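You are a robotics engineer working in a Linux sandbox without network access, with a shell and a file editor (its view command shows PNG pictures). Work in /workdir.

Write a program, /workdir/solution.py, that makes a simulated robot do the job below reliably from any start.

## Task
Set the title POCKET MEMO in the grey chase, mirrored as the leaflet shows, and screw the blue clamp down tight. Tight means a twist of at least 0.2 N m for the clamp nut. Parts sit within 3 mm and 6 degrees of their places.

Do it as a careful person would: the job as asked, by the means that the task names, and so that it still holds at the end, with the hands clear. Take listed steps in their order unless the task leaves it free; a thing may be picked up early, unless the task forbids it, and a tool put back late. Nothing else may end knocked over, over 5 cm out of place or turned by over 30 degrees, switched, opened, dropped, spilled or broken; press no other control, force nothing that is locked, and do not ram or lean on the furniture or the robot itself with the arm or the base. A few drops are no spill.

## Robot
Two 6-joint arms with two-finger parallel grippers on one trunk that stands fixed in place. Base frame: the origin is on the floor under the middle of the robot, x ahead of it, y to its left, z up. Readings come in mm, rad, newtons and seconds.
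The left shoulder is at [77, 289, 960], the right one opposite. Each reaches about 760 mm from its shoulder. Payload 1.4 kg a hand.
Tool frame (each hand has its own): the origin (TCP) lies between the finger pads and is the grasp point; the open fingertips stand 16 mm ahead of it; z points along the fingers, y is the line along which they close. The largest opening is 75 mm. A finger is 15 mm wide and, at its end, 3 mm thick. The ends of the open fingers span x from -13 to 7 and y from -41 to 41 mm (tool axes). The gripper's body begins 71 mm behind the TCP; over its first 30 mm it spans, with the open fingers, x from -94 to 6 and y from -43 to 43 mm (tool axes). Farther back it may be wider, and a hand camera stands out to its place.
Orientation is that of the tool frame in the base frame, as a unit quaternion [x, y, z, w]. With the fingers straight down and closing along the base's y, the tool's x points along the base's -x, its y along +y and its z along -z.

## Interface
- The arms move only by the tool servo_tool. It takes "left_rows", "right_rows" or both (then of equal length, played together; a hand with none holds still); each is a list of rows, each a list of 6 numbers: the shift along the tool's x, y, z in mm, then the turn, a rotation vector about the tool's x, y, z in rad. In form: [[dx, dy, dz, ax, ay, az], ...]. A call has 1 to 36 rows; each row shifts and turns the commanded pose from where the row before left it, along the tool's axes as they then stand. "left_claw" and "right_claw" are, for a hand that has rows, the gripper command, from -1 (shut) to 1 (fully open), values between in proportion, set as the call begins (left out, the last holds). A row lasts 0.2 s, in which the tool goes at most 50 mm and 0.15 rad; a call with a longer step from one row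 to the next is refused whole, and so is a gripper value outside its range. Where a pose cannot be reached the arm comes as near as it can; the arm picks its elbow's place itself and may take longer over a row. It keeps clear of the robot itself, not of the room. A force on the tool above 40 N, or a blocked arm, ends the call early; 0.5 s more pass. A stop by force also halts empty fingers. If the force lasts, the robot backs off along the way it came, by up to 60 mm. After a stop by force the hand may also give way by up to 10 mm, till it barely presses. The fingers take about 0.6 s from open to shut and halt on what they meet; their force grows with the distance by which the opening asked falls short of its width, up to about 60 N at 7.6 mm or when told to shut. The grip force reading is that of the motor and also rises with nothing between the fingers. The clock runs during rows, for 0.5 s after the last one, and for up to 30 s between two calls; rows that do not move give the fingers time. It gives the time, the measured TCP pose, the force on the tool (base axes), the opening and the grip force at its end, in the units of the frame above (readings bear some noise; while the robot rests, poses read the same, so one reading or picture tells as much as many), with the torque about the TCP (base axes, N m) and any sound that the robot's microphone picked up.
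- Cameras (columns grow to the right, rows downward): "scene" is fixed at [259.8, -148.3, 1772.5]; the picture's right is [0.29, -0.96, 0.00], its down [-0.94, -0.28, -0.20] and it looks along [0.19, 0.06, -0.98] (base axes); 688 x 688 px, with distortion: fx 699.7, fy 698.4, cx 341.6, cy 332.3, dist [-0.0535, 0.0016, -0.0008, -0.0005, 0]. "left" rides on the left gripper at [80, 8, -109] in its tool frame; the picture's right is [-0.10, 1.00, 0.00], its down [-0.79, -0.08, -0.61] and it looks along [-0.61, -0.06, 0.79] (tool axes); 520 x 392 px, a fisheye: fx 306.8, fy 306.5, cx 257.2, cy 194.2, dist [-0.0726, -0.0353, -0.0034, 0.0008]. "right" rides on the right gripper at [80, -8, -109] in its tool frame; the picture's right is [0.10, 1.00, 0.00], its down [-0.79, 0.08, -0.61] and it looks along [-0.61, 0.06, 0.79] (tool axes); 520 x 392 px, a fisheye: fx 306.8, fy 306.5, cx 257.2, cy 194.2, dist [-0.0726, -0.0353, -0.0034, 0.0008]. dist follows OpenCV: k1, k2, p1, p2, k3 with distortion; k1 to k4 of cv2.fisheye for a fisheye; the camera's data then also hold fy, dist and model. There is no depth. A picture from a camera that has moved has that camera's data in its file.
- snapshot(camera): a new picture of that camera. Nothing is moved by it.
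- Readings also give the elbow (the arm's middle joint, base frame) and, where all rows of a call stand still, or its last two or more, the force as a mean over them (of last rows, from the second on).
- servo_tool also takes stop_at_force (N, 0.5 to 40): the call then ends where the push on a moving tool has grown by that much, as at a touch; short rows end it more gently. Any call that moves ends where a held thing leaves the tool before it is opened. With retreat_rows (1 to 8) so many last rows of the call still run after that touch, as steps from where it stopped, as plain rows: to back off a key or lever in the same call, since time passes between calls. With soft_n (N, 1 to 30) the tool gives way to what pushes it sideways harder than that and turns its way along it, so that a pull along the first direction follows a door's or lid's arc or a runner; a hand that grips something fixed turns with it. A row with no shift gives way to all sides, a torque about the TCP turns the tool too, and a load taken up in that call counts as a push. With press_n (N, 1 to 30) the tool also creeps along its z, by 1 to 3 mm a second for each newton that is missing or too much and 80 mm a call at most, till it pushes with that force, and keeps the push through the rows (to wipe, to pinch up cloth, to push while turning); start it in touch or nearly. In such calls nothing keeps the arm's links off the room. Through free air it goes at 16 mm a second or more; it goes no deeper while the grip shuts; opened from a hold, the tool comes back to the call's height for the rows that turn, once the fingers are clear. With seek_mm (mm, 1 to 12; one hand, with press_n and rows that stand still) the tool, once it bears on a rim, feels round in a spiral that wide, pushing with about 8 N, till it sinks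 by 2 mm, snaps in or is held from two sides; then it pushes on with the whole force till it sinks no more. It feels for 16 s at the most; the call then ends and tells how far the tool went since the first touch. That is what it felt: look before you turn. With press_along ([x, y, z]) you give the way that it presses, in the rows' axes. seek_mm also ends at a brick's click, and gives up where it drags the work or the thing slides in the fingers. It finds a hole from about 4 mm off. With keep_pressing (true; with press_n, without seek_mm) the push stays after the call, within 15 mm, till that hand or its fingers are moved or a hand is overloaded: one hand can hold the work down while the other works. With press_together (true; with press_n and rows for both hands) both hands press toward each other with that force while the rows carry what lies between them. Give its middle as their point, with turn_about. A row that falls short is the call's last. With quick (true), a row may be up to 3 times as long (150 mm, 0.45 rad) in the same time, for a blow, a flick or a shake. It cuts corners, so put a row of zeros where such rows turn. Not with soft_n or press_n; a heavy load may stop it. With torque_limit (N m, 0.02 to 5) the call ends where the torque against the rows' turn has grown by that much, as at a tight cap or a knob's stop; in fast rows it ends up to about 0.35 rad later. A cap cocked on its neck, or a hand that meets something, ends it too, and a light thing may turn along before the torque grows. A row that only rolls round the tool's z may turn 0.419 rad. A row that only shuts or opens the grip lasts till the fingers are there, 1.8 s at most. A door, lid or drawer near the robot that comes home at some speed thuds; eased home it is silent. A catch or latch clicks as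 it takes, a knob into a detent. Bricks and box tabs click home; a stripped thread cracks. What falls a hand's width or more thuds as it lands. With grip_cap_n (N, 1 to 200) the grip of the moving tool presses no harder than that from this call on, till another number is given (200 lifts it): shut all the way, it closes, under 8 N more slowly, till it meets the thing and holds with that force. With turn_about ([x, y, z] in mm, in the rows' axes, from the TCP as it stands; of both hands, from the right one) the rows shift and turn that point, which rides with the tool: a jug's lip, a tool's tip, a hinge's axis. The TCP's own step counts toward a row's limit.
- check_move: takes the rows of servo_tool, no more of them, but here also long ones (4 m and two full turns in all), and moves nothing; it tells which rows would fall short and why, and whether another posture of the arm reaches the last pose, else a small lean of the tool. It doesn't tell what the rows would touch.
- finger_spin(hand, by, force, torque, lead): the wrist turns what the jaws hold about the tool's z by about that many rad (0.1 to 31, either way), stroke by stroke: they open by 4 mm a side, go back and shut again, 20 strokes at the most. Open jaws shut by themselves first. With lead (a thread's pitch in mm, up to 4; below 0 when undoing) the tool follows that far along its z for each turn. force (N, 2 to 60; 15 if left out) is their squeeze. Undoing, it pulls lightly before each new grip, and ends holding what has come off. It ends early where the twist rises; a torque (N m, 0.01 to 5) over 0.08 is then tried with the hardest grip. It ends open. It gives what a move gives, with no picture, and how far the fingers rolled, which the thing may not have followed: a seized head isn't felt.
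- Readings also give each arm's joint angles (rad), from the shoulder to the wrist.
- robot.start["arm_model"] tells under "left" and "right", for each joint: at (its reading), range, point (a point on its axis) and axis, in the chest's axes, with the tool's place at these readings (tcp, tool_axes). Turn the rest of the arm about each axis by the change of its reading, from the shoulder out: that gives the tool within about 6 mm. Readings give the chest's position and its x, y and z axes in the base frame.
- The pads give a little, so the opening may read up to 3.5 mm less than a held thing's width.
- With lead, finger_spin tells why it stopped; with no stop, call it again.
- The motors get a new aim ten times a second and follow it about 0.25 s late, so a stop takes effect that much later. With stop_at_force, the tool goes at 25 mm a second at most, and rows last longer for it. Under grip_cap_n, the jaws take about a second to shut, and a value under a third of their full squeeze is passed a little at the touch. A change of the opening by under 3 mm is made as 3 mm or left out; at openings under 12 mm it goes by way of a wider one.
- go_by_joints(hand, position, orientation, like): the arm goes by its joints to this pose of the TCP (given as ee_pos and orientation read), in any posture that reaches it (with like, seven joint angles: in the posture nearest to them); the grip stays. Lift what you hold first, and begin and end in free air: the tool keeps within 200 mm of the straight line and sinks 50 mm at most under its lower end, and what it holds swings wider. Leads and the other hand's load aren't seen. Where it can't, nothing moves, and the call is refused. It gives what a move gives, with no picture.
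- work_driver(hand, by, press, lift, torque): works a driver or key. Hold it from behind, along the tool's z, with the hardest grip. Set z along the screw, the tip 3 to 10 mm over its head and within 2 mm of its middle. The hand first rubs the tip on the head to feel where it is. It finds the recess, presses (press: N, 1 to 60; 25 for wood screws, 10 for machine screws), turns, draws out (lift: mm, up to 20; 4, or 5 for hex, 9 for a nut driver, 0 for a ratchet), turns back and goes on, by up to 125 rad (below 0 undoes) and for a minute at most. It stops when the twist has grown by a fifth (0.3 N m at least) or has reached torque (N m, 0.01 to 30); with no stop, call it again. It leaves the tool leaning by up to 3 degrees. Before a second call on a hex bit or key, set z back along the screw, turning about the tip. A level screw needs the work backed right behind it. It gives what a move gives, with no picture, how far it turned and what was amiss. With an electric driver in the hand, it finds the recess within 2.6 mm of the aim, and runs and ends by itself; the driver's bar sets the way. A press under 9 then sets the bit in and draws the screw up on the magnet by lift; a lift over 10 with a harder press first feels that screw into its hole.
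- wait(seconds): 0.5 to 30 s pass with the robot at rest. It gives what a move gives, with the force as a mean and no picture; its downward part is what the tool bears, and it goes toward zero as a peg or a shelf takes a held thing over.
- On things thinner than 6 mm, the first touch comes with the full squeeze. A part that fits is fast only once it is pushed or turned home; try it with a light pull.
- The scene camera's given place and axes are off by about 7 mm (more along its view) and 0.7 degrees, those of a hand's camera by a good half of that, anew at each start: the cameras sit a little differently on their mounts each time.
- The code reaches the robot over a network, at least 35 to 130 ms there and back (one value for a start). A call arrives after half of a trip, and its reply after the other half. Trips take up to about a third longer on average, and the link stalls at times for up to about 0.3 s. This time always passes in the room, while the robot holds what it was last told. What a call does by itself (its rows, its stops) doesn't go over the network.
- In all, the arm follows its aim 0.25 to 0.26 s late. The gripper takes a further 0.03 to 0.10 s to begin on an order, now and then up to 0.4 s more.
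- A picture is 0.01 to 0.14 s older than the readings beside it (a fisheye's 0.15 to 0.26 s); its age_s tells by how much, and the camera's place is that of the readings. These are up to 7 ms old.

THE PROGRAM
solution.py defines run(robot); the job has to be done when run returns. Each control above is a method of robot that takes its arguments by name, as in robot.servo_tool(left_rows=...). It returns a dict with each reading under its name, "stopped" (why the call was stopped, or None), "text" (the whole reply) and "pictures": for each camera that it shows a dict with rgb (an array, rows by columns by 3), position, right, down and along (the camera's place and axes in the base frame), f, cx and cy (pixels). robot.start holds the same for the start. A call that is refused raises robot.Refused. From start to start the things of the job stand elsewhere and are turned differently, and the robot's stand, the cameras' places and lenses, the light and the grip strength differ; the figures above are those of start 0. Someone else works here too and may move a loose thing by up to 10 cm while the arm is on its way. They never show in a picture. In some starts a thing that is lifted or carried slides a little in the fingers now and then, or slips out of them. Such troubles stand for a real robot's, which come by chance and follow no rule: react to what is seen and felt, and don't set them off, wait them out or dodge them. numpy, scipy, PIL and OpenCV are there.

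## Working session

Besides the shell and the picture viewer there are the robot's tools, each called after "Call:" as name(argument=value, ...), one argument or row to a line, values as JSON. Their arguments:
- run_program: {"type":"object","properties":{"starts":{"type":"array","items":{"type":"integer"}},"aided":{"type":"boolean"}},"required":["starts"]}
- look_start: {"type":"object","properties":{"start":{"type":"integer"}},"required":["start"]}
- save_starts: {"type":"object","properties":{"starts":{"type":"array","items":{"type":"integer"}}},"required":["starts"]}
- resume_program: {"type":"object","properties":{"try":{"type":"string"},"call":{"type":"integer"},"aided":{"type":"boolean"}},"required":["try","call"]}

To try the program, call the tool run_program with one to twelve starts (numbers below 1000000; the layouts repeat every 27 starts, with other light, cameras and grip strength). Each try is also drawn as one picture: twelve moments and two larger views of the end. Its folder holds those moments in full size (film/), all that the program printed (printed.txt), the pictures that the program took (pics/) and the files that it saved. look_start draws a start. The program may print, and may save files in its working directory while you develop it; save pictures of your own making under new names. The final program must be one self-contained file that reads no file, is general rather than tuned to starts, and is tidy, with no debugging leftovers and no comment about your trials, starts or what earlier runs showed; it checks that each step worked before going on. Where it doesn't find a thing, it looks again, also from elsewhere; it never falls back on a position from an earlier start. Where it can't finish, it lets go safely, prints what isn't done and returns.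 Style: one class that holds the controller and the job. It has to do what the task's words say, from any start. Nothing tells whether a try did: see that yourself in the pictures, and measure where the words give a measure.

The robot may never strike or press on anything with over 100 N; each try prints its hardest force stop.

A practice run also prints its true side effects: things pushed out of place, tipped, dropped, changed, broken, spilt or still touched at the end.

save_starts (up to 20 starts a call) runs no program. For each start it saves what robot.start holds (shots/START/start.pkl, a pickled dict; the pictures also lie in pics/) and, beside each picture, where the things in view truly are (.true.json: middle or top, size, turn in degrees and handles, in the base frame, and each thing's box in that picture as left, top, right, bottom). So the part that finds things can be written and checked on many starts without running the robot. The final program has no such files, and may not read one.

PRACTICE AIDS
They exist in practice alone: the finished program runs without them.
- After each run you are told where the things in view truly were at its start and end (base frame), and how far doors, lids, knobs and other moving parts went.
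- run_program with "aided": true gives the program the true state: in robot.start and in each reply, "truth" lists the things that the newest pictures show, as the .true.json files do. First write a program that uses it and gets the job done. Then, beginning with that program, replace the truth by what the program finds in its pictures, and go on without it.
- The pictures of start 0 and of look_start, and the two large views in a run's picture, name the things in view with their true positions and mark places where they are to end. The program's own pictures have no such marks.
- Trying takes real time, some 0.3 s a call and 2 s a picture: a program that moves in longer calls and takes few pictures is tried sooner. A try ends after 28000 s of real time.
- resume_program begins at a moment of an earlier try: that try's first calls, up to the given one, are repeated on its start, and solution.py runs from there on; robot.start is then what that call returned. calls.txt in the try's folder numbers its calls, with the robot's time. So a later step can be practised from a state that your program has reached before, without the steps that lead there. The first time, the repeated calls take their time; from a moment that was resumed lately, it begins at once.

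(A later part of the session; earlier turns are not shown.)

```bash
cd /workdir; ls runs/003_start0 runs/003_start0/*/ | head -60; cut -c1-260 runs/003_start0/printed.txt | head -130 | grep -v "^right_\|^chest"
```

```text
runs/003_start0:
calls.txt
film
film.png
log.pkl
pics
printed.txt
solution.py

runs/003_start0/film/:
00_0s.png
01_6s.png
02_12s.png
03_23s.png
04_29s.png
05_34s.png
06_40s.png
07_45s.png
08_51s.png
09_62s.png
10_63s.png
11_63s.png

runs/003_start0/pics/:
000_left.json
000_left.png
000_right.json
000_right.png
000_scene.json
000_scene.png
002_left.json
002_left.png
005_left.json
005_left.png
008_left.json
008_left.png
010_left.json
010_left.png
012_left.json
012_left.png
014_left.json
014_left.png
017_left.json
017_left.png
020_left.json
020_left.png
022_left.json
022_left.png
024_left.json
024_left.png
027_left.json
027_left.png
031_left.json
031_left.png
035_left.json
035_left.png
038_left.json
038_left.png
042_left.json
042_left.png
/workdir/runs/003_start0 2 ['Refused', 'start']
[{'name': 'type chase', 'centre': [541.0, -64.0, 755.0], 'size': [166.0, 72.0, 30.0], 'yaw': -88.0, 'tilt': 0, 'foot_top_z': [740.0, 770.0]}, {'name': 'letter p block', 'centre': [456.0, -72.0, 752.0], 'size': [12.0, 17.0, 23.0], 'yaw': 122.0, 'tilt': 0, 'foot
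servo_tool 0.97s pics [] clock 1.7 None
  cmd [420.  50. 900.] err [ 0.  -2.5  1.5] [-0.23 -1.15  0.11] F [-3.1, 1.1, -0.4] [0.562, 0.857, 0.0, 0.915, 1.351, 1.58, 0.562]
clock: 1.7
left_ee_pos: [420.0, 47.5, 901.5]
left_orientation: [-0.001, 1.0, -0.002, 0.01]
left_wrist_force: [-3.1, 1.1, -0.4]
left_torque: [0.02, -0.02, 0.01]
left_grip_width: 75.0
left_grasp_force: 0.1
left_joint angles: [0.562, 0.857, 0.0, 0.915, 1.351, 1.58, 0.562]
left_elbow: [246.1, 182.9, 1133.2]
left joints allow a turn about the tool's z of: [2.618, -1.396]
dict_keys(['stopped', 'text', 'clock', 'left_ee_pos', 'left_orientation', 'left_wrist_force', 'left_torque', 'left_grip_width', 'left_grasp_force', 'left_joint angles', 'left_elbow', 'right_ee_pos', 'right_orientation', 'right_wrist_force', 'right_torque', 'ri
snapshot 0.79s pics ['left'] clock None None
taken dict_keys(['stopped', 'text', 'taken', 'truth', 'pictures'])
wait 0.78s pics [] clock 3.5 None
clock: 3.5
left_ee_pos: [418.9, 48.3, 904.1]
left_orientation: [-0.001, 1.0, 0.0, 0.008]
left_wrist_force: [-3.2, 1.4, -0.7]
left_mean force: [-2.85, 1.68, -0.65]
left_torque: [0.0, -0.02, 0.01]
left_grip_width: 75.0
left_grasp_force: 0.0
left_joint angles: [0.562, 0.859, 0.0, 0.902, 1.367, 1.58, 0.562]
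left_elbow: [246.1, 182.9, 1133.2]
servo_tool 0.59s pics [] clock 4.5 None
  cmd [520. -64. 880.] err [-77.4  94.3  22.5] [-0.57 -1.95 -0.11] F [-2.7, 2.0, -0.5] [0.567, 1.061, 0.0, 0.527, 1.518, 1.58, 0.564]
snapshot 0.63s pics ['left'] clock None None
servo_tool 0.64s pics [] clock 5.6 None
  cmd [540. -64. 830.] err [-88.8  95.7  21.7] [1.15 0.8  0.23] F [-2.4, 1.8, -1.0] [0.555, 1.213, 0.0, 0.443, 1.506, 1.58, 0.559]
snapshot 1.18s pics ['left'] clock None None
servo_tool 1.45s pics [] clock 7.8 None
  cmd [540. -64. 830.] err [-84.   98.1  12.9] [ 0.38 -0.28  3.06] F [-0.5, 0.2, 0.2] [0.606, 1.293, 0.0, 0.316, 1.534, 1.58, -0.127]
snapshot 0.93s pics ['left'] clock None None
servo_tool 0.50s pics [] clock 8.8 None
  cmd [ 540. -110.  830.] err [-80.8 143.2  19.8] [-0.67 -1.   46.05] F [0.3, 1.1, 0.1] [0.607, 1.283, 0.0, 0.305, 1.534, 1.58, -0.161]
snapshot 0.74s pics ['left'] clock None None
servo_tool 0.75s pics [] clock 10.2 None
  cmd [540. -20. 830.] err [-157.1  118.5    9.3] [ 3.08  1.41 45.43] F [1.8, -1.0, -0.1] [0.585, 0.738, 0.0, 1.391, 1.07, 1.58, -0.194]
snapshot 0.78s pics ['left'] clock None None
servo_tool 1.16s pics [] clock 12.1 None
  cmd [540. -64. 830.] err [-115.7  132.9   20.6] [-1.19 -1.08 48.02] F [-1.8, 1.4, -0.1] [0.641, 0.794, 0.0, 1.23, 1.091, 1.578, -0.791]
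snapshot 1.14s pics ['left'] clock None None
servo_tool 3.53s pics [] clock 17.6 None
  cmd [540. -64. 830.] err [-121.1  128.8    6. ] [ 1.18  0.56 42.18] F [1.0, -1.3, 0.5] [0.482, 0.691, 0.0, 1.471, 1.004, 1.578, 1.742]
snapshot 1.01s pics ['left'] clock None None
servo_tool 1.08s pics [] clock 19.4 None
  cmd [450. -64. 810.] err [-86.9  65.5  21.1] [-0.59 -0.59 47.18] F [-1.0, 0.0, 0.4] [0.675, 0.689, 0.0, 1.496, 0.942, 1.574, 1.499]
snapshot 0.82s pics ['left'] clock None None
servo_tool 0.85s pics [] clock 20.7 None
  cmd [400. -30. 810.] err [-101.4   21.6    8. ] [ 1.29  0.35 44.2 ] F [1.4, -0.4, -0.3] [0.799, 0.606, 0.0, 1.695, 0.864, 1.574, 1.573]
snapshot 0.75s pics ['left'] clock None None
servo_tool 1.60s pics [] clock 23.0 None
  cmd [ 620. -100.  830.] err [-104.8  189.2   20.9] [-2.45 -3.04 46.94] F [-1.8, 1.3, 0.1] [0.37, 1.18, 0.0, 0.503, 1.395, 1.578, 0.841]
snapshot 1.08s pics ['left'] clock None None
servo_tool 1.37s pics [] clock 25.1 None
  cmd [450.   0. 860.] err [-136.    48.8   11.7] [ 1.06  0.47 42.96] F [0.5, -0.1, 0.5] [0.66, 0.431, 0.0, 1.737, 0.995, 1.573, 1.408]
servo_tool 0.68s pics [] clock 26.1 None
  cmd [450.   0. 860.] err [-134.3   46.3   10.7] [ 0.71  0.24 44.92] F [0.8, -0.1, 0.4] [0.661, 0.429, 0.0, 1.742, 0.983, 1.573, 1.445]
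wait 1.04s pics [] clock 27.8 None
56.1 0.0
snapshot 0.81s pics ['left'] clock None None
servo_tool 0.74s pics [] clock 28.9 None
  cmd [450.   0. 860.] err [-134.4   46.2   10.8] [ 0.71  0.24 45.03] F [2.3, -0.8, -0.1] [0.661, 0.429, 0.0, 1.742, 0.983, 1.573, 1.449]
wait 1.63s pics [] clock 30.5 None
37.0 0.0
snapshot 0.94s pics ['left'] clock None None
servo_tool 0.84s pics [] clock 31.7 None
  cmd [450.   0. 860.] err [-134.5   46.2   10.8] [ 0.71  0.24 45.03] F [0.9, -0.7, -0.1] [0.661, 0.429, 0.0, 1.742, 0.983, 1.573, 1.449]
wait 1.12s pics [] clock 33.3 None
18.9 0.0
snapshot 0.89s pics ['left'] clock None None
servo_tool 0.75s pics [] clock 34.5 None
  cmd [450.   0. 860.] err [-134.7   46.2   10.8] [ 0.71  0.24 45.03] F [1.0, -0.4, -1.0] [0.661, 0.429, 0.0, 1.744, 0.983, 1.573, 1.449]
wait 1.62s pics [] clock 36.1 None
0.0 45.8
snapshot 0.94s pics ['left'] clock None None
servo_tool 0.63s pics [] clock 37.0 None
  cmd [451.   0. 860.] err [-135.5   46.5   10.8] [ 0.71  0.24 45.03] F [1.2, -0.9, -0.3] [0.661, 0.428, 0.0, 1.744, 0.983, 1.573, 1.449]
servo_tool 0.65s pics [] clock 37.9 None
  cmd [452.   0. 860.] err [-136.1   46.7   10.8] [ 0.71  0.24 45.18] F [1.0, -0.5, 0.3] [0.66, 0.428, 0.0, 1.744, 0.983, 1.573, 1.449]
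servo_tool 0.62s pics [] clock 38.7 None
  cmd [453.   0. 860.] err [-136.2   47.3   10.9] [ 0.59  0.24 45.28] F [1.3, -1.5, -0.2] [0.658, 0.428, 0.0, 1.744, 0.981, 1.573, 1.447]
servo_tool 0.61s pics [] clock 39.5 None
  cmd [454.   0. 860.] err [-137.1   47.4   10.9] [ 0.59  0.24 45.28] F [0.5, -0.1, -0.7] [0.656, 0.428, 0.0, 1.744, 0.979, 1.573, 1.447]
servo_tool 0.90s pics [] clock 40.3 None
  cmd [455.   0. 860.] err [-138.    47.6   10.8] [ 0.59  0.24 45.28] F [0.4, -0.7, 0.9] [0.656, 0.428, 0.0, 1.744, 0.979, 1.573, 1.447]
servo_tool 0.53s pics [] clock 41.1 None
  cmd [456.   0. 860.] err [-139.    47.7   10.8] [ 0.59  0.24 45.18] F [1.6, -0.8, 0.3] [0.656, 0.428, 0.0, 1.744, 0.979, 1.573, 1.445]
servo_tool 0.54s pics [] clock 41.9 None
  cmd [457.   0. 860.] err [-139.6   48.1   10.7] [ 0.59  0.24 45.18] F [0.8, -0.4, -0.2] [0.654, 0.428, 0.0, 1.744, 0.979, 1.573, 1.443]
servo_tool 0.50s pics [] clock 42.8 None
  cmd [458.   0. 860.] err [-139.9   49.1   10.7] [ 0.59  0.24 45.18] F [0.4, -1.8, -0.1] [0.651, 0.428, 0.0, 1.744, 0.979, 1.573, 1.44]
servo_tool 0.50s pics [] clock 43.6 None
  cmd [457.   0. 860.] err [-138.8   49.3   10.7] [ 0.59  0.24 45.18] F [1.1, -0.8, -0.7] [0.649, 0.428, 0.0, 1.744, 0.979, 1.573, 1.438]
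servo_tool 0.51s pics [] clock 44.4 None
  cmd [456.   0. 860.] err [-137.6   49.    10.7] [ 0.47  0.24 45.03] F [0.5, -1.8, 0.2] [0.651, 0.428, 0.0, 1.745, 0.977, 1.573, 1.438]
servo_tool 0.51s pics [] clock 45.2 None
  cmd [455.   0. 860.] err [-136.8   48.7   10.7] [ 0.47  0.24 45.03] F [1.5, -0.1, 0.2] [0.651, 0.428, 0.0, 1.745, 0.977, 1.573, 1.438]
servo_tool 0.81s pics [] clock 46.0 None
  cmd [454.   0. 860.] err [-135.9   48.5   10.8] [ 0.47  0.24 45.03] F [0.8, -1.2, -1.1] [0.653, 0.428, 0.0, 1.745, 0.977, 1.573, 1.438]
servo_tool 0.53s pics [] clock 46.9 None
  cmd [453.   0. 860.] err [-135.4   48.    10.8] [ 0.47  0.24 45.03] F [1.3, -1.9, -0.5] [0.654, 0.428, 0.0, 1.745, 0.977, 1.573, 1.438]
servo_tool 0.51s pics [] clock 47.7 None
  cmd [452.   0. 860.] err [-134.6   47.6   10.8] [ 0.35  0.12 44.92] F [0.7, -1.0, -0.2] [0.654, 0.428, 0.0, 1.745, 0.976, 1.573, 1.44]
servo_tool 0.51s pics [] clock 48.5 None
```

```bash
cd /workdir; cat runs/003_start0/calls.txt | head -12; python3 -c "
import pickle,cv2,numpy as np
L=pickle.load(open('runs/003_start0/log.pkl','rb'))
print(len(L)); print(L[0]['taken']); print(L[0]['truth'][:2])
ims=[l['pic']['rgb'][:,:,::-1] for l in L if l['cam']=='left']
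cv2.imwrite('v/a.png',np.vstack([np.hstack([ims[j] for j in r]) for r in ((0,2,3),(5,6,8),(9,10,14))]))
"
```

```text
1 1.7 s servo_tool
2 1.8 s snapshot
3 3.5 s wait
4 4.5 s servo_tool
5 4.6 s snapshot
6 5.6 s servo_tool
7 5.8 s snapshot
8 7.8 s servo_tool
9 8.0 s snapshot
10 8.8 s servo_tool
11 8.9 s snapshot
12 10.2 s servo_tool
16

[{'name': 'type chase', 'centre': [541.0, -64.0, 755.0], 'size': [166.0, 72.0, 30.0], 'yaw': -88.0, 'tilt': 0, 'foot_top_z': [740.0, 770.0]}, {'name': 'letter p block', 'centre': [456.0, -72.0, 752.0], 'size': [12.0, 17.0, 23.0], 'yaw': 122.0, 'tilt': 0, 'foot_top_z': [740.0, 763.0]}]
```

View /workdir/v/a.png

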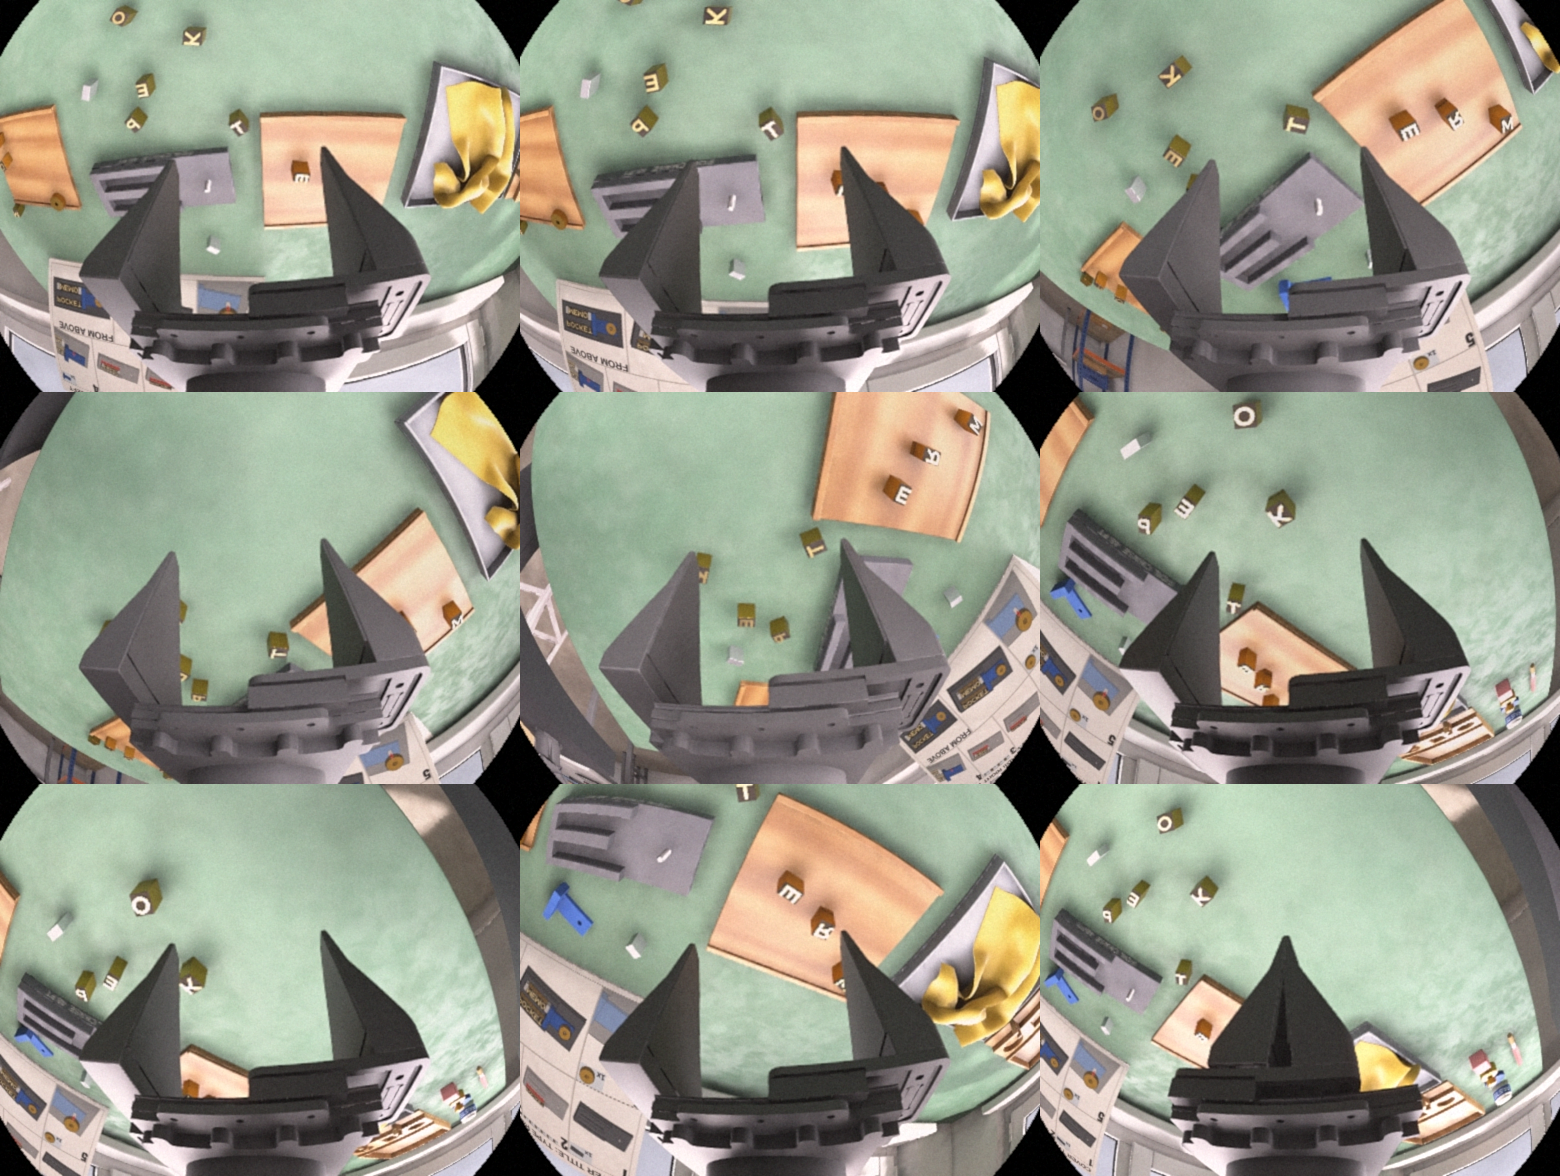

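```bash
cd /workdir; mkdir -p dev; cat > dev/kin.py <<'EOF'
import numpy as np
from scipy.spatial.transform import Rotation as Rot
def rv(v): return Rot.from_rotvec(v).as_matrix()
def Rdown(yaw,pitch=0,roll=0):
    return rv([0,0,np.radians(yaw)])@np.diag([-1.,1,-1])@rv([0,np.radians(pitch),0])@rv([np.radians(roll),0,0])
J=[0,1,3,4,5,6]
class Arm:
    def __init__(s,model,chest=(0,0,960.)):
        s.at=np.array(model['at'])[J]; s.lim=np.array(model['range'])[J]
        s.pt=np.array(model['point'])[J]+chest; a=np.array(model['axis'])[J]; s.ax=a/np.linalg.norm(a,axis=1)[:,None]
        s.p0=np.array(model['tcp'])+chest; s.R0=Rot.from_matrix(np.array(model['tool_axes']).T).as_matrix()
    def fk(s,q,jac=False):
        R=np.eye(3);t=np.zeros(3);P=[];A=[]
        for i in range(6):
            P.append(R@s.pt[i]+t);A.append(R@s.ax[i])
            Ri=rv(s.ax[i]*(q[i]-s.at[i])); t=R@(s.pt[i]-Ri@s.pt[i])+t; R=R@Ri
        p=R@s.p0+t
        if jac:
            P=np.array(P);A=np.array(A)
            return p,R@s.R0,np.vstack([np.cross(A,p-P).T,A.T])
        return p,R@s.R0
    def ik(s,p,R,q=None):
        q=s.at.copy() if q is None else np.array(q,float)
        for _ in range(60):
            pc,Rc,Jm=s.fk(q,True)
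            e=np.r_[p-pc,200*Rot.from_matrix(R@Rc.T).as_rotvec()]; Jm=Jm*np.array([1,1,1,200,200,200])[:,None]
            if np.linalg.norm(e)<1e-3: return q,True
            d=np.linalg.solve(Jm.T@Jm+20*np.eye(6),Jm.T@e); d*=min(1,.4/np.abs(d).max())
            q=np.clip(q+d,s.lim[:,0],s.lim[:,1]); q[2]=max(q[2],.26)
        return q,np.linalg.norm(e)<.1
EOF
python3 -c "
import sys; sys.path.insert(0,'dev')
from kin import *
import pickle
np.set_printoptions(precision=3,suppress=True,linewidth=200)
L=pickle.load(open('runs/003_start0/log.pkl','rb'))
for s in (0,5,11):
  d=pickle.load(open(f'shots/{s}/start.pkl','rb'))
  for h in ('left','right'):
    A=Arm(d['arm_model'][h])
    p,R,Jm=A.fk([0,0,np.pi/2+.24,np.pi/2-.24,np.pi/2,0],True); print(s,h,p,R.ravel())
d=pickle.load(open(f'shots/0/start.pkl','rb'));A=Arm(d['arm_model']['left'])
for l in L[:12]:
    r=l['last'];q=np.array(r['left_joint angles'])[J];p,R=A.fk(q)
    Rm=Rot.from_quat(r['left_orientation']).as_matrix()
    pic=l['pic'];Rc=np.array([pic['right'],pic['down'],pic['along']]).T
    print(p-r['left_ee_pos'],np.degrees(Rot.from_matrix(R@Rm.T).as_rotvec()),Rm.T@(pic['position']-r['left_ee_pos']),(Rm.T@Rc).T.ravel())
"

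```

```text
0 left [288.212 300.017 983.746] [-1. -0. -0. -0.  1.  0.  0.  0. -1.]
0 right [ 288.238 -299.92   983.736] [-1.  0. -0.  0.  1.  0.  0.  0. -1.]
5 left [288.235 300.006 983.679] [-1.  0. -0.  0.  1.  0.  0.  0. -1.]
5 right [ 288.239 -300.069  983.74 ] [-1.  0. -0.  0.  1. -0.  0. -0. -1.]
11 left [288.29  300.042 983.763] [-1.  0.  0.  0.  1.  0. -0.  0. -1.]
11 right [ 288.281 -300.019  983.758] [-1. -0. -0. -0.  1. -0.  0. -0. -1.]
[-0.364  0.147  0.003] [ 0.113 -0.031 -0.106] [  81.295    7.827 -110.28 ] [-0.098  0.995 -0.001 -0.788 -0.078 -0.611 -0.608 -0.059  0.791]
[ 0.172 -0.075  0.422] [-0.069 -0.051 -0.046] [  81.261    8.358 -109.015] [-0.098  0.995 -0.002 -0.793 -0.079 -0.604 -0.602 -0.057  0.797]
[ 0.378 -0.114 -0.011] [-0.075 -0.083 -0.003] [  79.684    7.873 -107.262] [-0.098  0.995  0.005 -0.785 -0.074 -0.616 -0.612 -0.064  0.788]
[ 0.075  0.072 -0.085] [ 0.098  0.04  -0.052] [  80.028    9.337 -108.848] [-0.116  0.993  0.001 -0.786 -0.091 -0.612 -0.607 -0.071  0.791]
[ 0.257 -0.156 -0.125] [ 0.016 -0.071 -0.052] [  80.716    7.192 -109.019] [-0.097  0.995  0.001 -0.787 -0.076 -0.612 -0.609 -0.06   0.791]
[-0.328 -0.137 -0.207] [ 0.025  0.028 -0.085] [  80.961    7.998 -105.634] [-0.1    0.995 -0.001 -0.782 -0.079 -0.618 -0.615 -0.061  0.786]
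[-0.067 -0.139  0.319] [ 0.058 -0.043 -0.066] [  79.825    9.036 -109.079] [-0.113  0.994  0.002 -0.785 -0.088 -0.612 -0.608 -0.071  0.791]
[-0.394  0.099 -0.02 ] [0.131 0.126 0.009] [  80.469    5.806 -108.493] [-0.078  0.997 -0.    -0.789 -0.061 -0.611 -0.609 -0.047  0.792]
[-0.003  0.4    0.048] [-0.081 -0.007  0.035] [  81.032    9.677 -108.457] [-0.107  0.994  0.002 -0.787 -0.083 -0.611 -0.607 -0.067  0.792]
[ 0.391  0.537 -0.106] [0.055 0.013 0.148] [  81.102    7.539 -108.378] [-0.091  0.996  0.004 -0.788 -0.07  -0.611 -0.609 -0.058  0.791]
[-0.251  0.477 -0.064] [0.076 0.12  0.043] [  80.732   11.52  -112.209] [-0.109  0.994 -0.01  -0.793 -0.093 -0.602 -0.6   -0.058  0.798]
[-0.104  0.205  0.1  ] [-0.009  0.015 -0.001] [  80.382    8.335 -108.775] [-0.098  0.995  0.001 -0.788 -0.077 -0.611 -0.608 -0.061  0.792]
```

```bash
cd /workdir; cat > dev/ex.py <<'EOF'
import numpy as np, pickle, time
from kin import *
class C:
    def __init__(s,robot):
        s.r=robot; s.last=robot.start; s.LOG=[]; s.MOV=[]
        s.arm={h:Arm(robot.start['arm_model'][h]) for h in('left','right')}
        s.cmd={h:s.pose(h) for h in('left','right')}
        s.base={'left':np.array([60,300.]),'right':np.array([60,-300.])}
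    def az(s,h,p): d=np.array(p[:2])-s.base[h]; return np.degrees(np.arctan2(d[1],d[0]))
    def pose(s,h):
        return np.array(s.last[h+'_ee_pos']),Rot.from_quat(s.last[h+'_orientation']).as_matrix()
    def q(s,h): return np.array(s.last[h+'_joint angles'])[J]
    def call(s,name,**k):
        r=getattr(s.r,name)(**k)
        if r.get('stopped'): print(name,'STOPPED',r['stopped'])
        if 'left_ee_pos' in r: s.last=r
        return r
    def note(s,h,tag):
        p,R=s.cmd[h]; qc,_=s.arm[h].ik(p,R,s.q(h)); pm,Rm=s.pose(h)
        s.MOV.append(dict(h=h,tag=tag,p=p,R=R,qc=qc,q=s.q(h),pm=pm,Rm=Rm,F=s.last[h+'_wrist_force'],T=s.last[h+'_torque'],t=s.last['clock']))
    def goj(s,h,p,R,tag=''):
        q,ok=s.arm[h].ik(np.array(p,float),R,s.q(h))
        if not ok: print('unreachable',p); return None
        r=s.call('go_by_joints',hand=h,position=[float(x) for x in p],orientation=[float(x) for x in Rot.from_matrix(R).as_quat()])
        s.cmd[h]=(np.array(p,float),R); s.note(h,tag); return r
    def move(s,h,p,R=None,step=30,ang=.12,rest=0,tag='',n=None,**k):
        p0,R0=s.cmd[h]; p=np.array(p,float)
        if R is None: R=R0
        q,ok=s.arm[h].ik(p,R,s.q(h))
        if not ok: print('unreachable',p); return None
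        w=Rot.from_matrix(R0.T@R).as_rotvec()
        n=n or int(min(34,max(1,np.ceil(np.linalg.norm(p-p0)/step),np.ceil(np.linalg.norm(w)/ang))))
        rows=[];Rc=R0
        for i in range(n):
            rows.append(list(Rc.T@(p-p0)/n)+list(w/n)); Rc=Rc@rv(w/n)
        rows+=[[0]*6]*rest
        r=s.call('servo_tool',**{h+'_rows':[[float(x) for x in w] for w in rows]},**k)
        s.cmd[h]=(p,R); s.note(h,tag)
        return r
    def wait(s,h,t=.5,tag='wait'):
        s.call('wait',seconds=t); s.note(h,tag)
    def snap(s,cam,tag=''):
        r=s.call('snapshot',camera=cam)
        d=dict(truth=r.get('truth'),pic=dict(r['pictures'][cam]),cam=cam,tag=tag,last={k:v for k,v in s.last.items() if k!='pictures'})
        s.LOG.append(d); return r
    def save(s): pickle.dump((s.LOG,s.MOV),open('log.pkl','wb'))
EOF
cat > solution.py <<'EOF'
import sys; sys.path.insert(0,'/workdir/dev')
from ex import *
def run(robot):
    c=C(robot); rng=np.random.default_rng(0)
    h='right'
    r=c.goj('left',[300,330,940],Rdown(0)); print(r['text'])
    P=np.array([420,-60,830.]); R=Rdown(c.az(h,P)-80)
    c.goj(h,P,R,'goj')
    for i in range(4): c.wait(h,1)
    for ax in range(3):
        e=np.eye(3)[ax]
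        for d in (2,4,6,8,10,8,6,4,2,0,-2,-4,0):
            c.move(h,P+d*e,tag=f'ax{ax}',rest=2)
    for i in range(2): c.wait(h,2)
    # close-ups
    ch=np.array([457,-21,755.])
    for hh in ('right','left'):
      for i in range(22):
        for tr in range(100):
            yaw=c.az(hh,ch)+rng.uniform(-110,110); pitch=rng.uniform(-25,25) if i%2 else 0
            R=Rdown(yaw,pitch); z=rng.uniform(805,860)
            look=R@np.array([-.3,0,.95]); cam=ch+np.r_[rng.uniform(-40,40,2),0]-look*(z+100-755)/-look[2]
            P=cam-R@np.array([80,0,-109]); 
            if P[2]<805: continue
            q,ok=c.arm[hh].ik(P,R,c.q(hh))
            if ok and q[2]>.45 and abs(q[3])<1.5: break
        else: continue
        c.goj(hh,P,R,'view') if i==0 or abs(q[5]-c.q(hh)[5])>2.9 else c.move(hh,P,R,tag='view')
        c.wait(hh,.6); c.snap(hh)
      c.move(hh,c.cmd[hh][0]*[.9,1,1]+[0,0,40])
      c.goj(hh,[300,-330 if hh=='right' else 330,940],Rdown(0))
    c.snap('scene')
    c.save()
EOF
```

```text
(no output)
```

Call:
run_program(
  starts=[11,38],
  aided=true,
)

```text
start 11: the program ran to its end; ended at 230 s after 184 calls; force stops 0; side effects: none; picture: runs/004_start11/film.png
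truly, at the start (base frame, mm): type chase middle [457.0, -21.0, 755.0], turned -96.0 degrees; letter p block middle [602.0, -148.0, 752.0], turned 110.0 degrees; letter o block middle [340.0, -211.0, 752.0], turned 52.0 degrees; letter c block middle [504.0, -158.0, 760.0], turned -113.0 degrees; letter k block middle [540.0, 44.0, 752.0], turned -46.0 degrees; letter e block middle [376.0, 164.0, 752.0], turned -38.0 degrees; letter t block middle [579.0, -79.0, 752.0], turned -128.0 degrees; type spacer middle [560.0, -11.0, 750.0], turned 55.0 degrees; letter m block middle [441.0, 150.0, 760.0], turned -16.0 degrees; letter e block middle [488.0, 114.0, 760.0], turned -96.0 degrees; letter m block middle [526.0, -53.0, 752.0], turned 0.0 degrees; letter o block middle [601.0, -4.0, 752.0], turned -57.0 degrees; type spacer middle [425.0, 108.0, 758.0], turned 74.0 degrees; line clamp middle [334.0, -49.0, 750.0], turned -97.0 degrees; clamp nut middle [379.0, -126.0, 746.0], turned 21.0 degrees; letter f block middle [447.0, -268.0, 760.0], turned -90.0 degrees
truly, at the end (base frame, mm): type chase middle [457.0, -21.0, 755.0], turned -96.0 degrees; letter p block middle [602.0, -148.0, 752.0], turned 110.0 degrees; letter o block middle [340.0, -211.0, 752.0], turned 52.0 degrees; letter c block middle [504.0, -158.0, 760.0], turned -113.0 degrees; letter k block middle [540.0, 44.0, 752.0], turned -46.0 degrees; letter e block middle [376.0, 164.0, 752.0], turned -38.0 degrees; letter t block middle [579.0, -79.0, 752.0], turned -128.0 degrees; type spacer middle [560.0, -11.0, 750.0], turned 55.0 degrees; letter m block middle [441.0, 150.0, 760.0], turned -16.0 degrees; letter e block middle [488.0, 114.0, 760.0], turned -96.0 degrees; letter m block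 middle [526.0, -53.0, 752.0], turned 0.0 degrees; letter o block middle [601.0, -4.0, 752.0], turned -57.0 degrees; type spacer middle [425.0, 108.0, 758.0], turned 74.0 degrees; line clamp middle [334.0, -49.0, 750.0], turned -97.0 degrees; clamp nut middle [379.0, -126.0, 746.0], turned 21.0 degrees; letter f block middle [447.0, -268.0, 760.0], turned -90.0 degrees
clock: 1.3
left_ee_pos: [296.7, 325.1, 940.6]
left_orientation: [-0.025, 1.0, 0.001, -0.017]
left_wrist_force: [1.3, 0.5, 0.5]
left_torque: [-0.02, 0.03, 0.04]
left_grip_width: 74.9
left_grasp_force: 0.1
left_joint angles: [-0.094, 0.084, 0.0, 1.901, 1.192, 1.574, -0.045]
left_elbow: [101.9, 304.1, 1223.0]
right_ee_pos: [365.4, -204.3, 959.8]
right_orientation: [-0.003, 1.0, 0.004, 0.0]
right_wrist_force: [0.1, 0.2, 0.5]
right_torque: [0.01, -0.03, 0.03]
right_grip_width: 74.9
right_grasp_force: 0.1
right_joint angles: [0.264, 0.347, 0.0, 1.497, 1.295, 1.562, 0.258]
right_elbow: [166.1, -271.3, 1208.1]
chest position: [-0.1, 0.1, 959.9]
chest axes: [[1.0, 0.0001, 0.0], [-0.0001, 1.0, 0.0], [0.0, 0.0, 1.0]]

start 38: the program ran to its end; ended at 223 s after 184 calls; force stops 0; side effects: none; picture: runs/004_start38/film.png
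truly, at the start (base frame, mm): type chase middle [457.0, -21.0, 755.0], turned -96.0 degrees; letter p block middle [602.0, -148.0, 752.0], turned 110.0 degrees; letter o block middle [340.0, -211.0, 752.0], turned 52.0 degrees; letter c block middle [504.0, -158.0, 760.0], turned -113.0 degrees; letter k block middle [540.0, 44.0, 752.0], turned -46.0 degrees; letter e block middle [376.0, 164.0, 752.0], turned -38.0 degrees; letter t block middle [579.0, -79.0, 752.0], turned -128.0 degrees; type spacer middle [560.0, -11.0, 750.0], turned 55.0 degrees; letter m block middle [441.0, 150.0, 760.0], turned -16.0 degrees; letter e block middle [488.0, 114.0, 760.0], turned -96.0 degrees; letter m block middle [526.0, -53.0, 752.0], turned 0.0 degrees; letter o block middle [601.0, -4.0, 752.0], turned -57.0 degrees; type spacer middle [425.0, 108.0, 758.0], turned 74.0 degrees; line clamp middle [334.0, -49.0, 750.0], turned -97.0 degrees; clamp nut middle [379.0, -126.0, 746.0], turned 21.0 degrees; letter f block middle [447.0, -268.0, 760.0], turned -90.0 degrees
truly, at the end (base frame, mm): type chase middle [457.0, -21.0, 755.0], turned -96.0 degrees; letter p block middle [602.0, -148.0, 752.0], turned 110.0 degrees; letter o block middle [340.0, -211.0, 752.0], turned 52.0 degrees; letter c block middle [504.0, -158.0, 760.0], turned -113.0 degrees; letter k block middle [540.0, 44.0, 752.0], turned -46.0 degrees; letter e block middle [376.0, 164.0, 752.0], turned -38.0 degrees; letter t block middle [579.0, -79.0, 752.0], turned -128.0 degrees; type spacer middle [560.0, -11.0, 750.0], turned 55.0 degrees; letter m block middle [441.0, 150.0, 760.0], turned -16.0 degrees; letter e block middle [488.0, 114.0, 760.0], turned -96.0 degrees; letter m block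 middle [526.0, -53.0, 752.0], turned 0.0 degrees; letter o block middle [601.0, -4.0, 752.0], turned -57.0 degrees; type spacer middle [425.0, 108.0, 758.0], turned 74.0 degrees; line clamp middle [334.0, -49.0, 750.0], turned -97.0 degrees; clamp nut middle [379.0, -126.0, 746.0], turned 21.0 degrees; letter f block middle [447.0, -268.0, 760.0], turned -90.0 degrees
clock: 1.2
left_ee_pos: [296.3, 327.0, 940.6]
left_orientation: [-0.025, 0.999, 0.006, -0.022]
left_wrist_force: [1.3, -0.2, 0.2]
left_torque: [-0.05, 0.02, 0.04]
left_grip_width: 75.1
left_grasp_force: 0.0
left_joint angles: [-0.096, 0.089, 0.0, 1.897, 1.197, 1.585, -0.045]
left_elbow: [102.9, 304.0, 1223.1]
right_ee_pos: [302.3, -141.1, 959.3]
right_orientation: [-0.004, 1.0, 0.004, 0.0]
right_wrist_force: [0.3, -0.3, 0.9]
right_torque: [-0.02, -0.02, 0.0]
right_grip_width: 75.1
right_grasp_force: 0.0
right_joint angles: [0.503, 0.209, 0.0, 1.674, 1.253, 1.562, 0.496]
right_elbow: [126.1, -264.1, 1217.9]
chest position: [0.1, -0.0, 960.0]
chest axes: [[1.0, 0.0001, 0.0], [-0.0001, 1.0, 0.0], [0.0, 0.0, 1.0]]
```

```bash
cd /workdir; python3 -c "
import pickle,numpy as np
np.set_printoptions(precision=1,suppress=True,linewidth=200)
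L,M=pickle.load(open('runs/004_start11/log.pkl','rb'))
for m in M[1:47]: print(m['tag'],m['p']-[420,-60,830],m['pm']-[420,-60,830],'q-qc',((m['q']-m['qc'])*1000).round().astype(int),'q',((m['q']-M[1]['qc'])*1000).round().astype(int))
for r in ('004_start11','004_start38'):
  L,M=pickle.load(open(f'runs/{r}/log.pkl','rb'))
  for h in ('right','left'):
    E=np.array([(m['q']-m['qc'])*1000 for m in M[47:] if m['tag']=='wait' and m['h']==h]); print(r,h,E.min(0),E.max(0))
"; python3 -c "
import pickle,cv2,numpy as np
L,M=pickle.load(open('/workdir/runs/004_start11/log.pkl','rb'))
ims=[l['pic']['rgb'][:,:,::-1] for l in L if l['cam']!='scene']
print(len(ims))
cv2.imwrite('/workdir/v/a.png',np.vstack([np.hstack([ims[j] for j in range(i*3,i*3+3)]) for i in range(4)]))
"
```

```text
goj [0. 0. 0.] [-18.3  -8.8  -1.2] q-qc [   2  -13   34   27   -9 -108] q [   2  -13   34   27   -9 -108]
wait [0. 0. 0.] [-7.4 -1.2  0.9] q-qc [  2 -13  20   6  -9 -17] q [  2 -13  20   6  -9 -17]
wait [0. 0. 0.] [-7.2 -1.2  0.9] q-qc [  2 -13  20   6  -9 -17] q [  2 -13  20   6  -9 -17]
wait [0. 0. 0.] [-7.  -1.1  1. ] q-qc [  2 -11  20   6  -9 -17] q [  2 -11  20   6  -9 -17]
wait [0. 0. 0.] [-6.7 -1.   1.1] q-qc [  2 -11  18   6  -9 -17] q [  2 -11  18   6  -9 -17]
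ax0 [2. 0. 0.] [-3.3  0.4  3.2] q-qc [  4 -18  20   0  -7 -11] q [  2 -11   8   6  -7 -13]
ax0 [4. 0. 0.] [0.6 2.1 5. ] q-qc [  6 -20  17  -5  -5  -9] q [  2  -6  -8   6  -5 -13]
ax0 [6. 0. 0.] [2.4 2.8 5. ] q-qc [  6 -24  20  -9  -5  -7] q [  0  -3 -17   8  -5 -13]
ax0 [8. 0. 0.] [4.4 2.7 4.9] q-qc [  7 -24  21 -10  -5  -5] q [ -1   4 -29  13  -5 -13]
ax0 [10.  0.  0.] [6.5 2.7 5.4] q-qc [  7 -25  22  -8  -5  -3] q [ -3  11 -41  20  -5 -13]
ax0 [8. 0. 0.] [6.6 2.6 5.6] q-qc [  5 -17   9  -3  -5  -5] q [ -3  11 -41  20  -5 -13]
ax0 [6. 0. 0.] [6.6 2.7 5.6] q-qc [  3 -11  -4   1  -5  -7] q [ -3  10 -41  18  -5 -13]
ax0 [4. 0. 0.] [4.6 2.5 4.2] q-qc [ 3 -4 -9  7 -5 -9] q [ -1  10 -34  18  -5 -13]
ax0 [2. 0. 0.] [0.6 1.  0.8] q-qc [  1   3  -8  11  -5 -10] q [ -1  10 -20  17  -5 -12]
ax0 [0. 0. 0.] [-1.4  0.6 -0.9] q-qc [  0   8 -10  11  -5 -10] q [  0   8 -10  11  -5 -10]
ax0 [-2.  0.  0.] [-3.2  0.  -3.1] q-qc [  0  15 -12  11  -5  -8] q [ 2  8  1  6 -5 -6]
ax0 [-4.  0.  0.] [-5.6 -1.1 -5.9] q-qc [ -2  22 -12  11  -5  -8] q [ 2  8 13  1 -5 -3]
ax0 [0. 0. 0.] [-5.3 -1.4 -6. ] q-qc [ 0  8 11  3 -5 -3] q [ 0  8 11  3 -5 -3]
ax1 [0. 2. 0.] [-3.2  0.3 -4. ] q-qc [-2  7  8  0 -5 -7] q [ 2 10  2  3 -5 -3]
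ax1 [0. 4. 0.] [-1.2  1.5 -2.5] q-qc [ -6   3   8  -3  -5 -11] q [ 2 10 -5  3 -5 -3]
ax1 [0. 6. 0.] [-1.1  3.7 -1.1] q-qc [ -6  -1  10  -5  -5 -11] q [  6  10 -10   4  -5   1]
ax1 [0. 8. 0.] [-1.2  5.6 -0.5] q-qc [ -5  -5  14  -8  -5 -10] q [ 11  10 -13   4  -5   6]
ax1 [ 0. 10.  0.] [0.  8.2 2. ] q-qc [ -6  -9   8  -4  -5 -11] q [ 14  10 -26  11  -5   9]
ax1 [0. 8. 0.] [0.4 7.8 2. ] q-qc [-3 -5  1 -1 -5 -8] q [ 13  10 -26  11  -5   8]
ax1 [0. 6. 0.] [0.8 7.5 2.1] q-qc [-1 -1 -6  2 -5 -4] q [ 11  10 -26  11  -5   8]
ax1 [0. 4. 0.] [1.2 6.9 2.2] q-qc [  3   3 -13   5  -5   0] q [ 11  10 -26  11  -5   8]
ax1 [0. 2. 0.] [1.  6.  1.9] q-qc [  5   7 -18   7  -5   4] q [  9  10 -24  10  -5   8]
ax1 [0. 0. 0.] [-1.   4.6 -0.1] q-qc [  7  10 -15  10  -5   8] q [  7  10 -15  10  -5   8]
ax1 [ 0. -2.  0.] [-1.1  1.6 -1.1] q-qc [  6  12 -15  12  -5  10] q [ 2  8 -8 10 -5  6]
ax1 [ 0. -4.  0.] [-2.4 -1.2 -3. ] q-qc [  5  16 -12  13  -5  10] q [-3  8  1  8 -5  2]
ax1 [0. 0. 0.] [-3.  -0.2 -3.3] q-qc [ 0  8 -1 10 -5  2] q [ 0  8 -1 10 -5  2]
ax2 [0. 0. 2.] [-3.1  0.  -3.2] q-qc [ 0 11  2  3 -5  2] q [ 0  8 -1 10 -5  2]
ax2 [0. 0. 4.] [-3.1 -0.1 -3. ] q-qc [ 0 14  6 -3 -5  2] q [ 0  8 -1 10 -5  2]
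ax2 [0. 0. 6.] [-3.5 -0.2 -2.8] q-qc [ 2 16 10 -9 -5  2] q [ 2  8 -1 11 -5  2]
ax2 [0. 0. 8.] [-5.1 -1.3 -2.4] q-qc [ 0 19 12 -4 -5  2] q [ 0  8 -3 22 -5  2]
ax2 [ 0.  0. 10.] [-5.  -0.7 -1.3] q-qc [ 2 21 13 -7 -5  2] q [ 2  8 -6 25 -5  2]
ax2 [0. 0. 8.] [-4.8 -0.6 -1.1] q-qc [ 2 19  9 -1 -5  2] q [ 2  8 -6 25 -5  2]
ax2 [0. 0. 6.] [-4.2 -1.1 -1.1] q-qc [ 0 16  5  3 -5  2] q [ 0  8 -6 23 -5  2]
ax2 [0. 0. 4.] [-4.3 -0.7 -1.1] q-qc [ 2 14  1 10 -5  2] q [ 2  8 -6 23 -5  2]
ax2 [0. 0. 2.] [-3.5 -0.5 -1. ] q-qc [ 0 11 -3 13 -5  2] q [ 0  8 -6 20 -5  2]
ax2 [0. 0. 0.] [-2.1  0.2 -1.2] q-qc [ 0  8 -6 13 -5  2] q [ 0  8 -6 13 -5  2]
ax2 [ 0.  0. -2.] [-1.2  1.  -1.4] q-qc [  2   6 -10  14  -5   2] q [ 2  8 -6  8 -5  2]
ax2 [ 0.  0. -4.] [ 0.7  2.1 -1.7] q-qc [  0   3 -14   9  -5   2] q [ 0  8 -6 -3 -5  2]
ax2 [0. 0. 0.] [ 0.6  1.9 -1.6] q-qc [ 0  8 -6 -1 -5  2] q [ 0  8 -6 -1 -5  2]
wait [0. 0. 0.] [ 0.6  1.8 -1.6] q-qc [ 0  8 -6 -1 -5  2] q [ 0  8 -6 -1 -5  2]
wait [0. 0. 0.] [ 0.6  1.8 -1.5] q-qc [ 0  6 -6 -1 -5  2] q [ 0  6 -6 -1 -5  2]
004_start11 right [ -416.5  -562.8  -698.2  -707.2  -394.1 -1950.4] [ 443.2  275.  1183.5  417.8  202.  1445.4]
004_start11 left [-217.9 -496.1 -637.8 -219.1 -157.9   -9.5] [ 234.7  335.1  660.5  330.1  381.8 2234.8]
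004_start38 right [ -425.6  -570.2  -721.8  -733.   -392.1 -1915.2] [ 430.3  277.8 1210.6  414.4  204.  1438.5]
004_start38 left [-219.  -487.2 -692.3 -205.7 -158.   -11.3] [ 234.6  330.6  649.5  336.4  383.6 2232.8]
44
```

View /workdir/v/a.png

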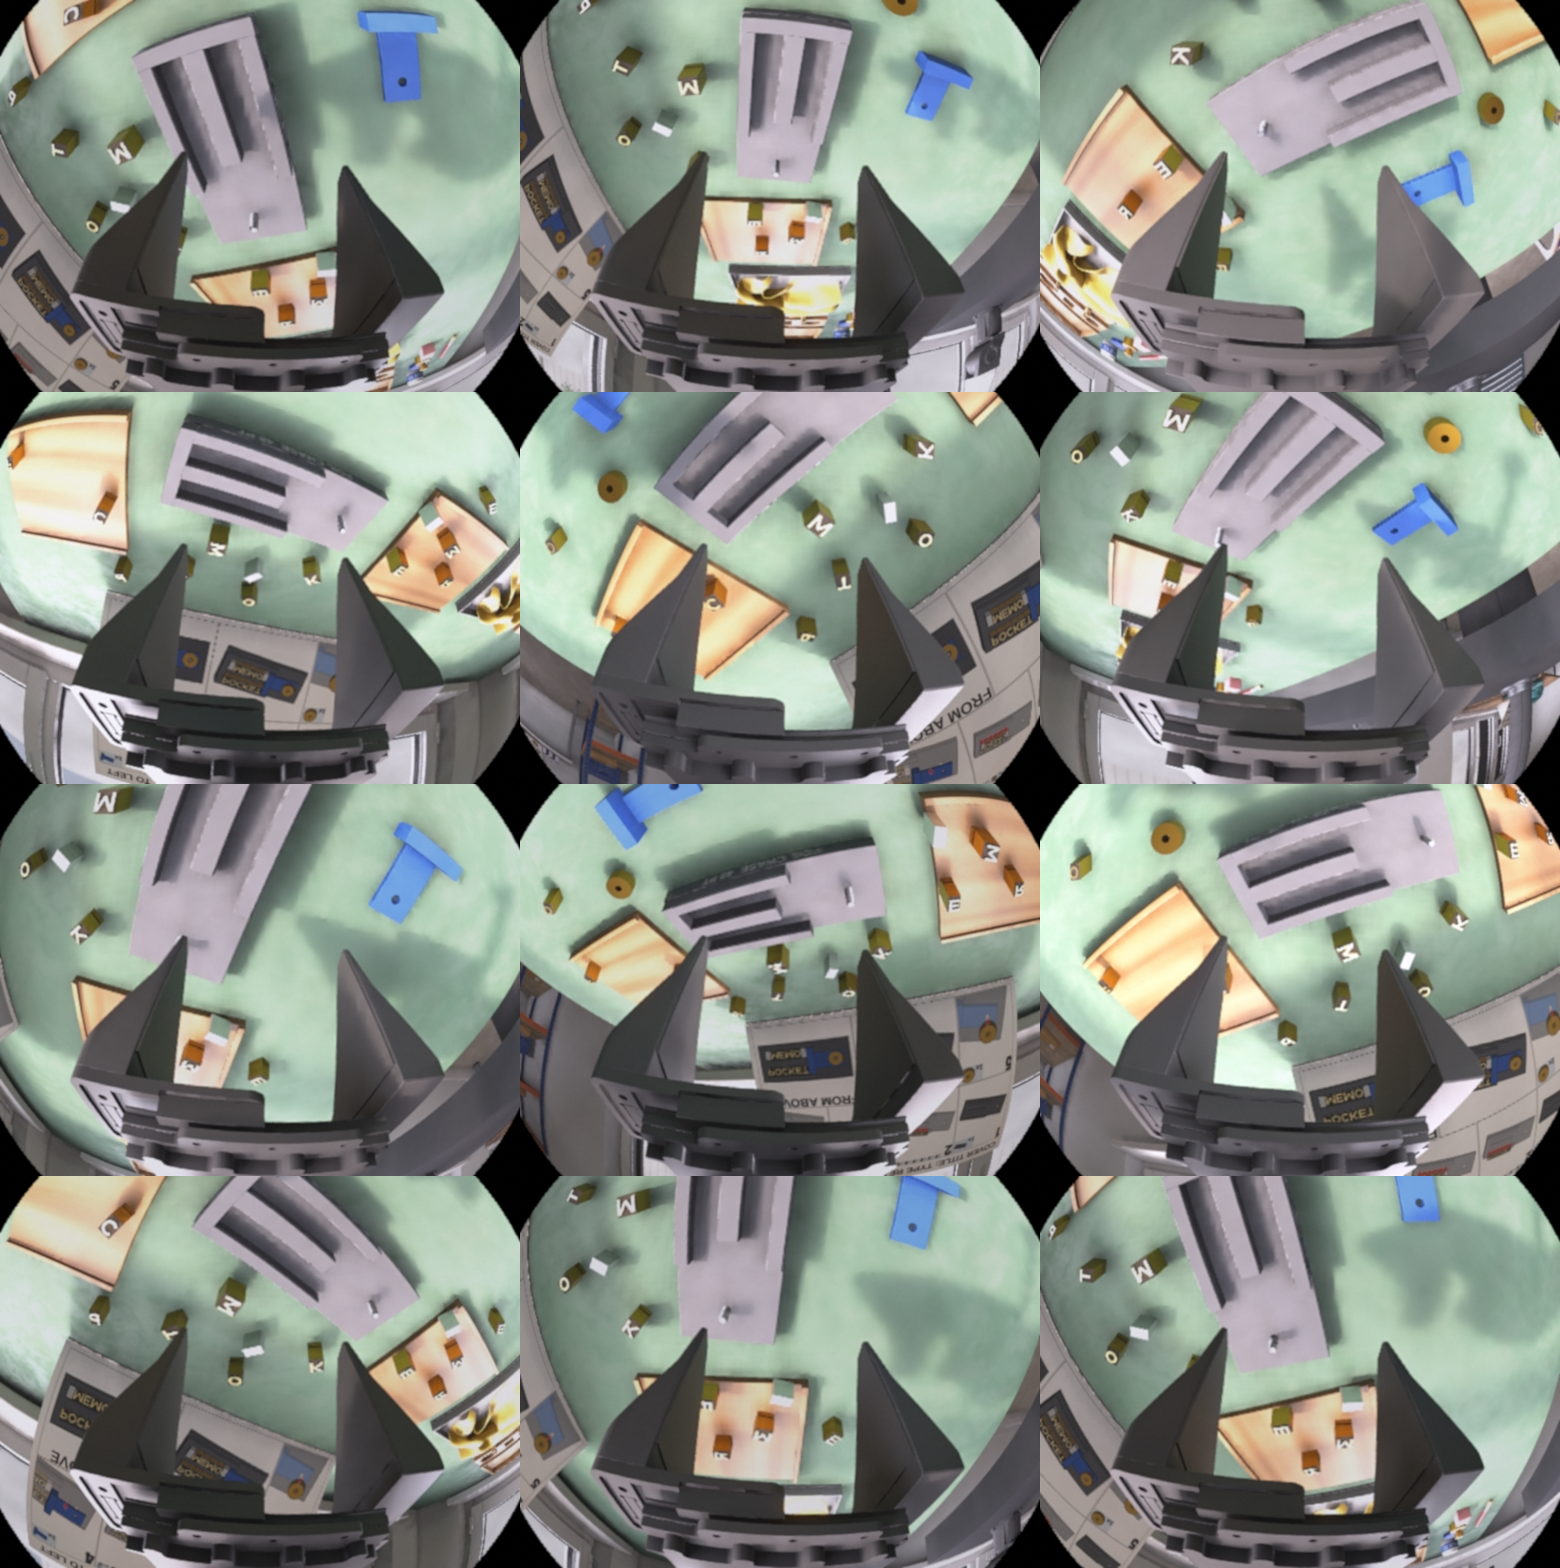

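```bash
cd /workdir; python3 -c "
import pickle,cv2,numpy as np
L,M=pickle.load(open('/workdir/runs/004_start38/log.pkl','rb'))
ims=[l['pic']['rgb'][:,:,::-1] for l in L if l['cam']!='scene']
f=lambda im:cv2.resize(im[:260,40:480],None,fx=2,fy=2,interpolation=cv2.INTER_CUBIC)
cv2.imwrite('/workdir/v/a.png',np.vstack([np.hstack([f(ims[j]) for j in r]) for r in ((0,3),(7,8),(23,25))]))
"
```

```text
(no output)
```

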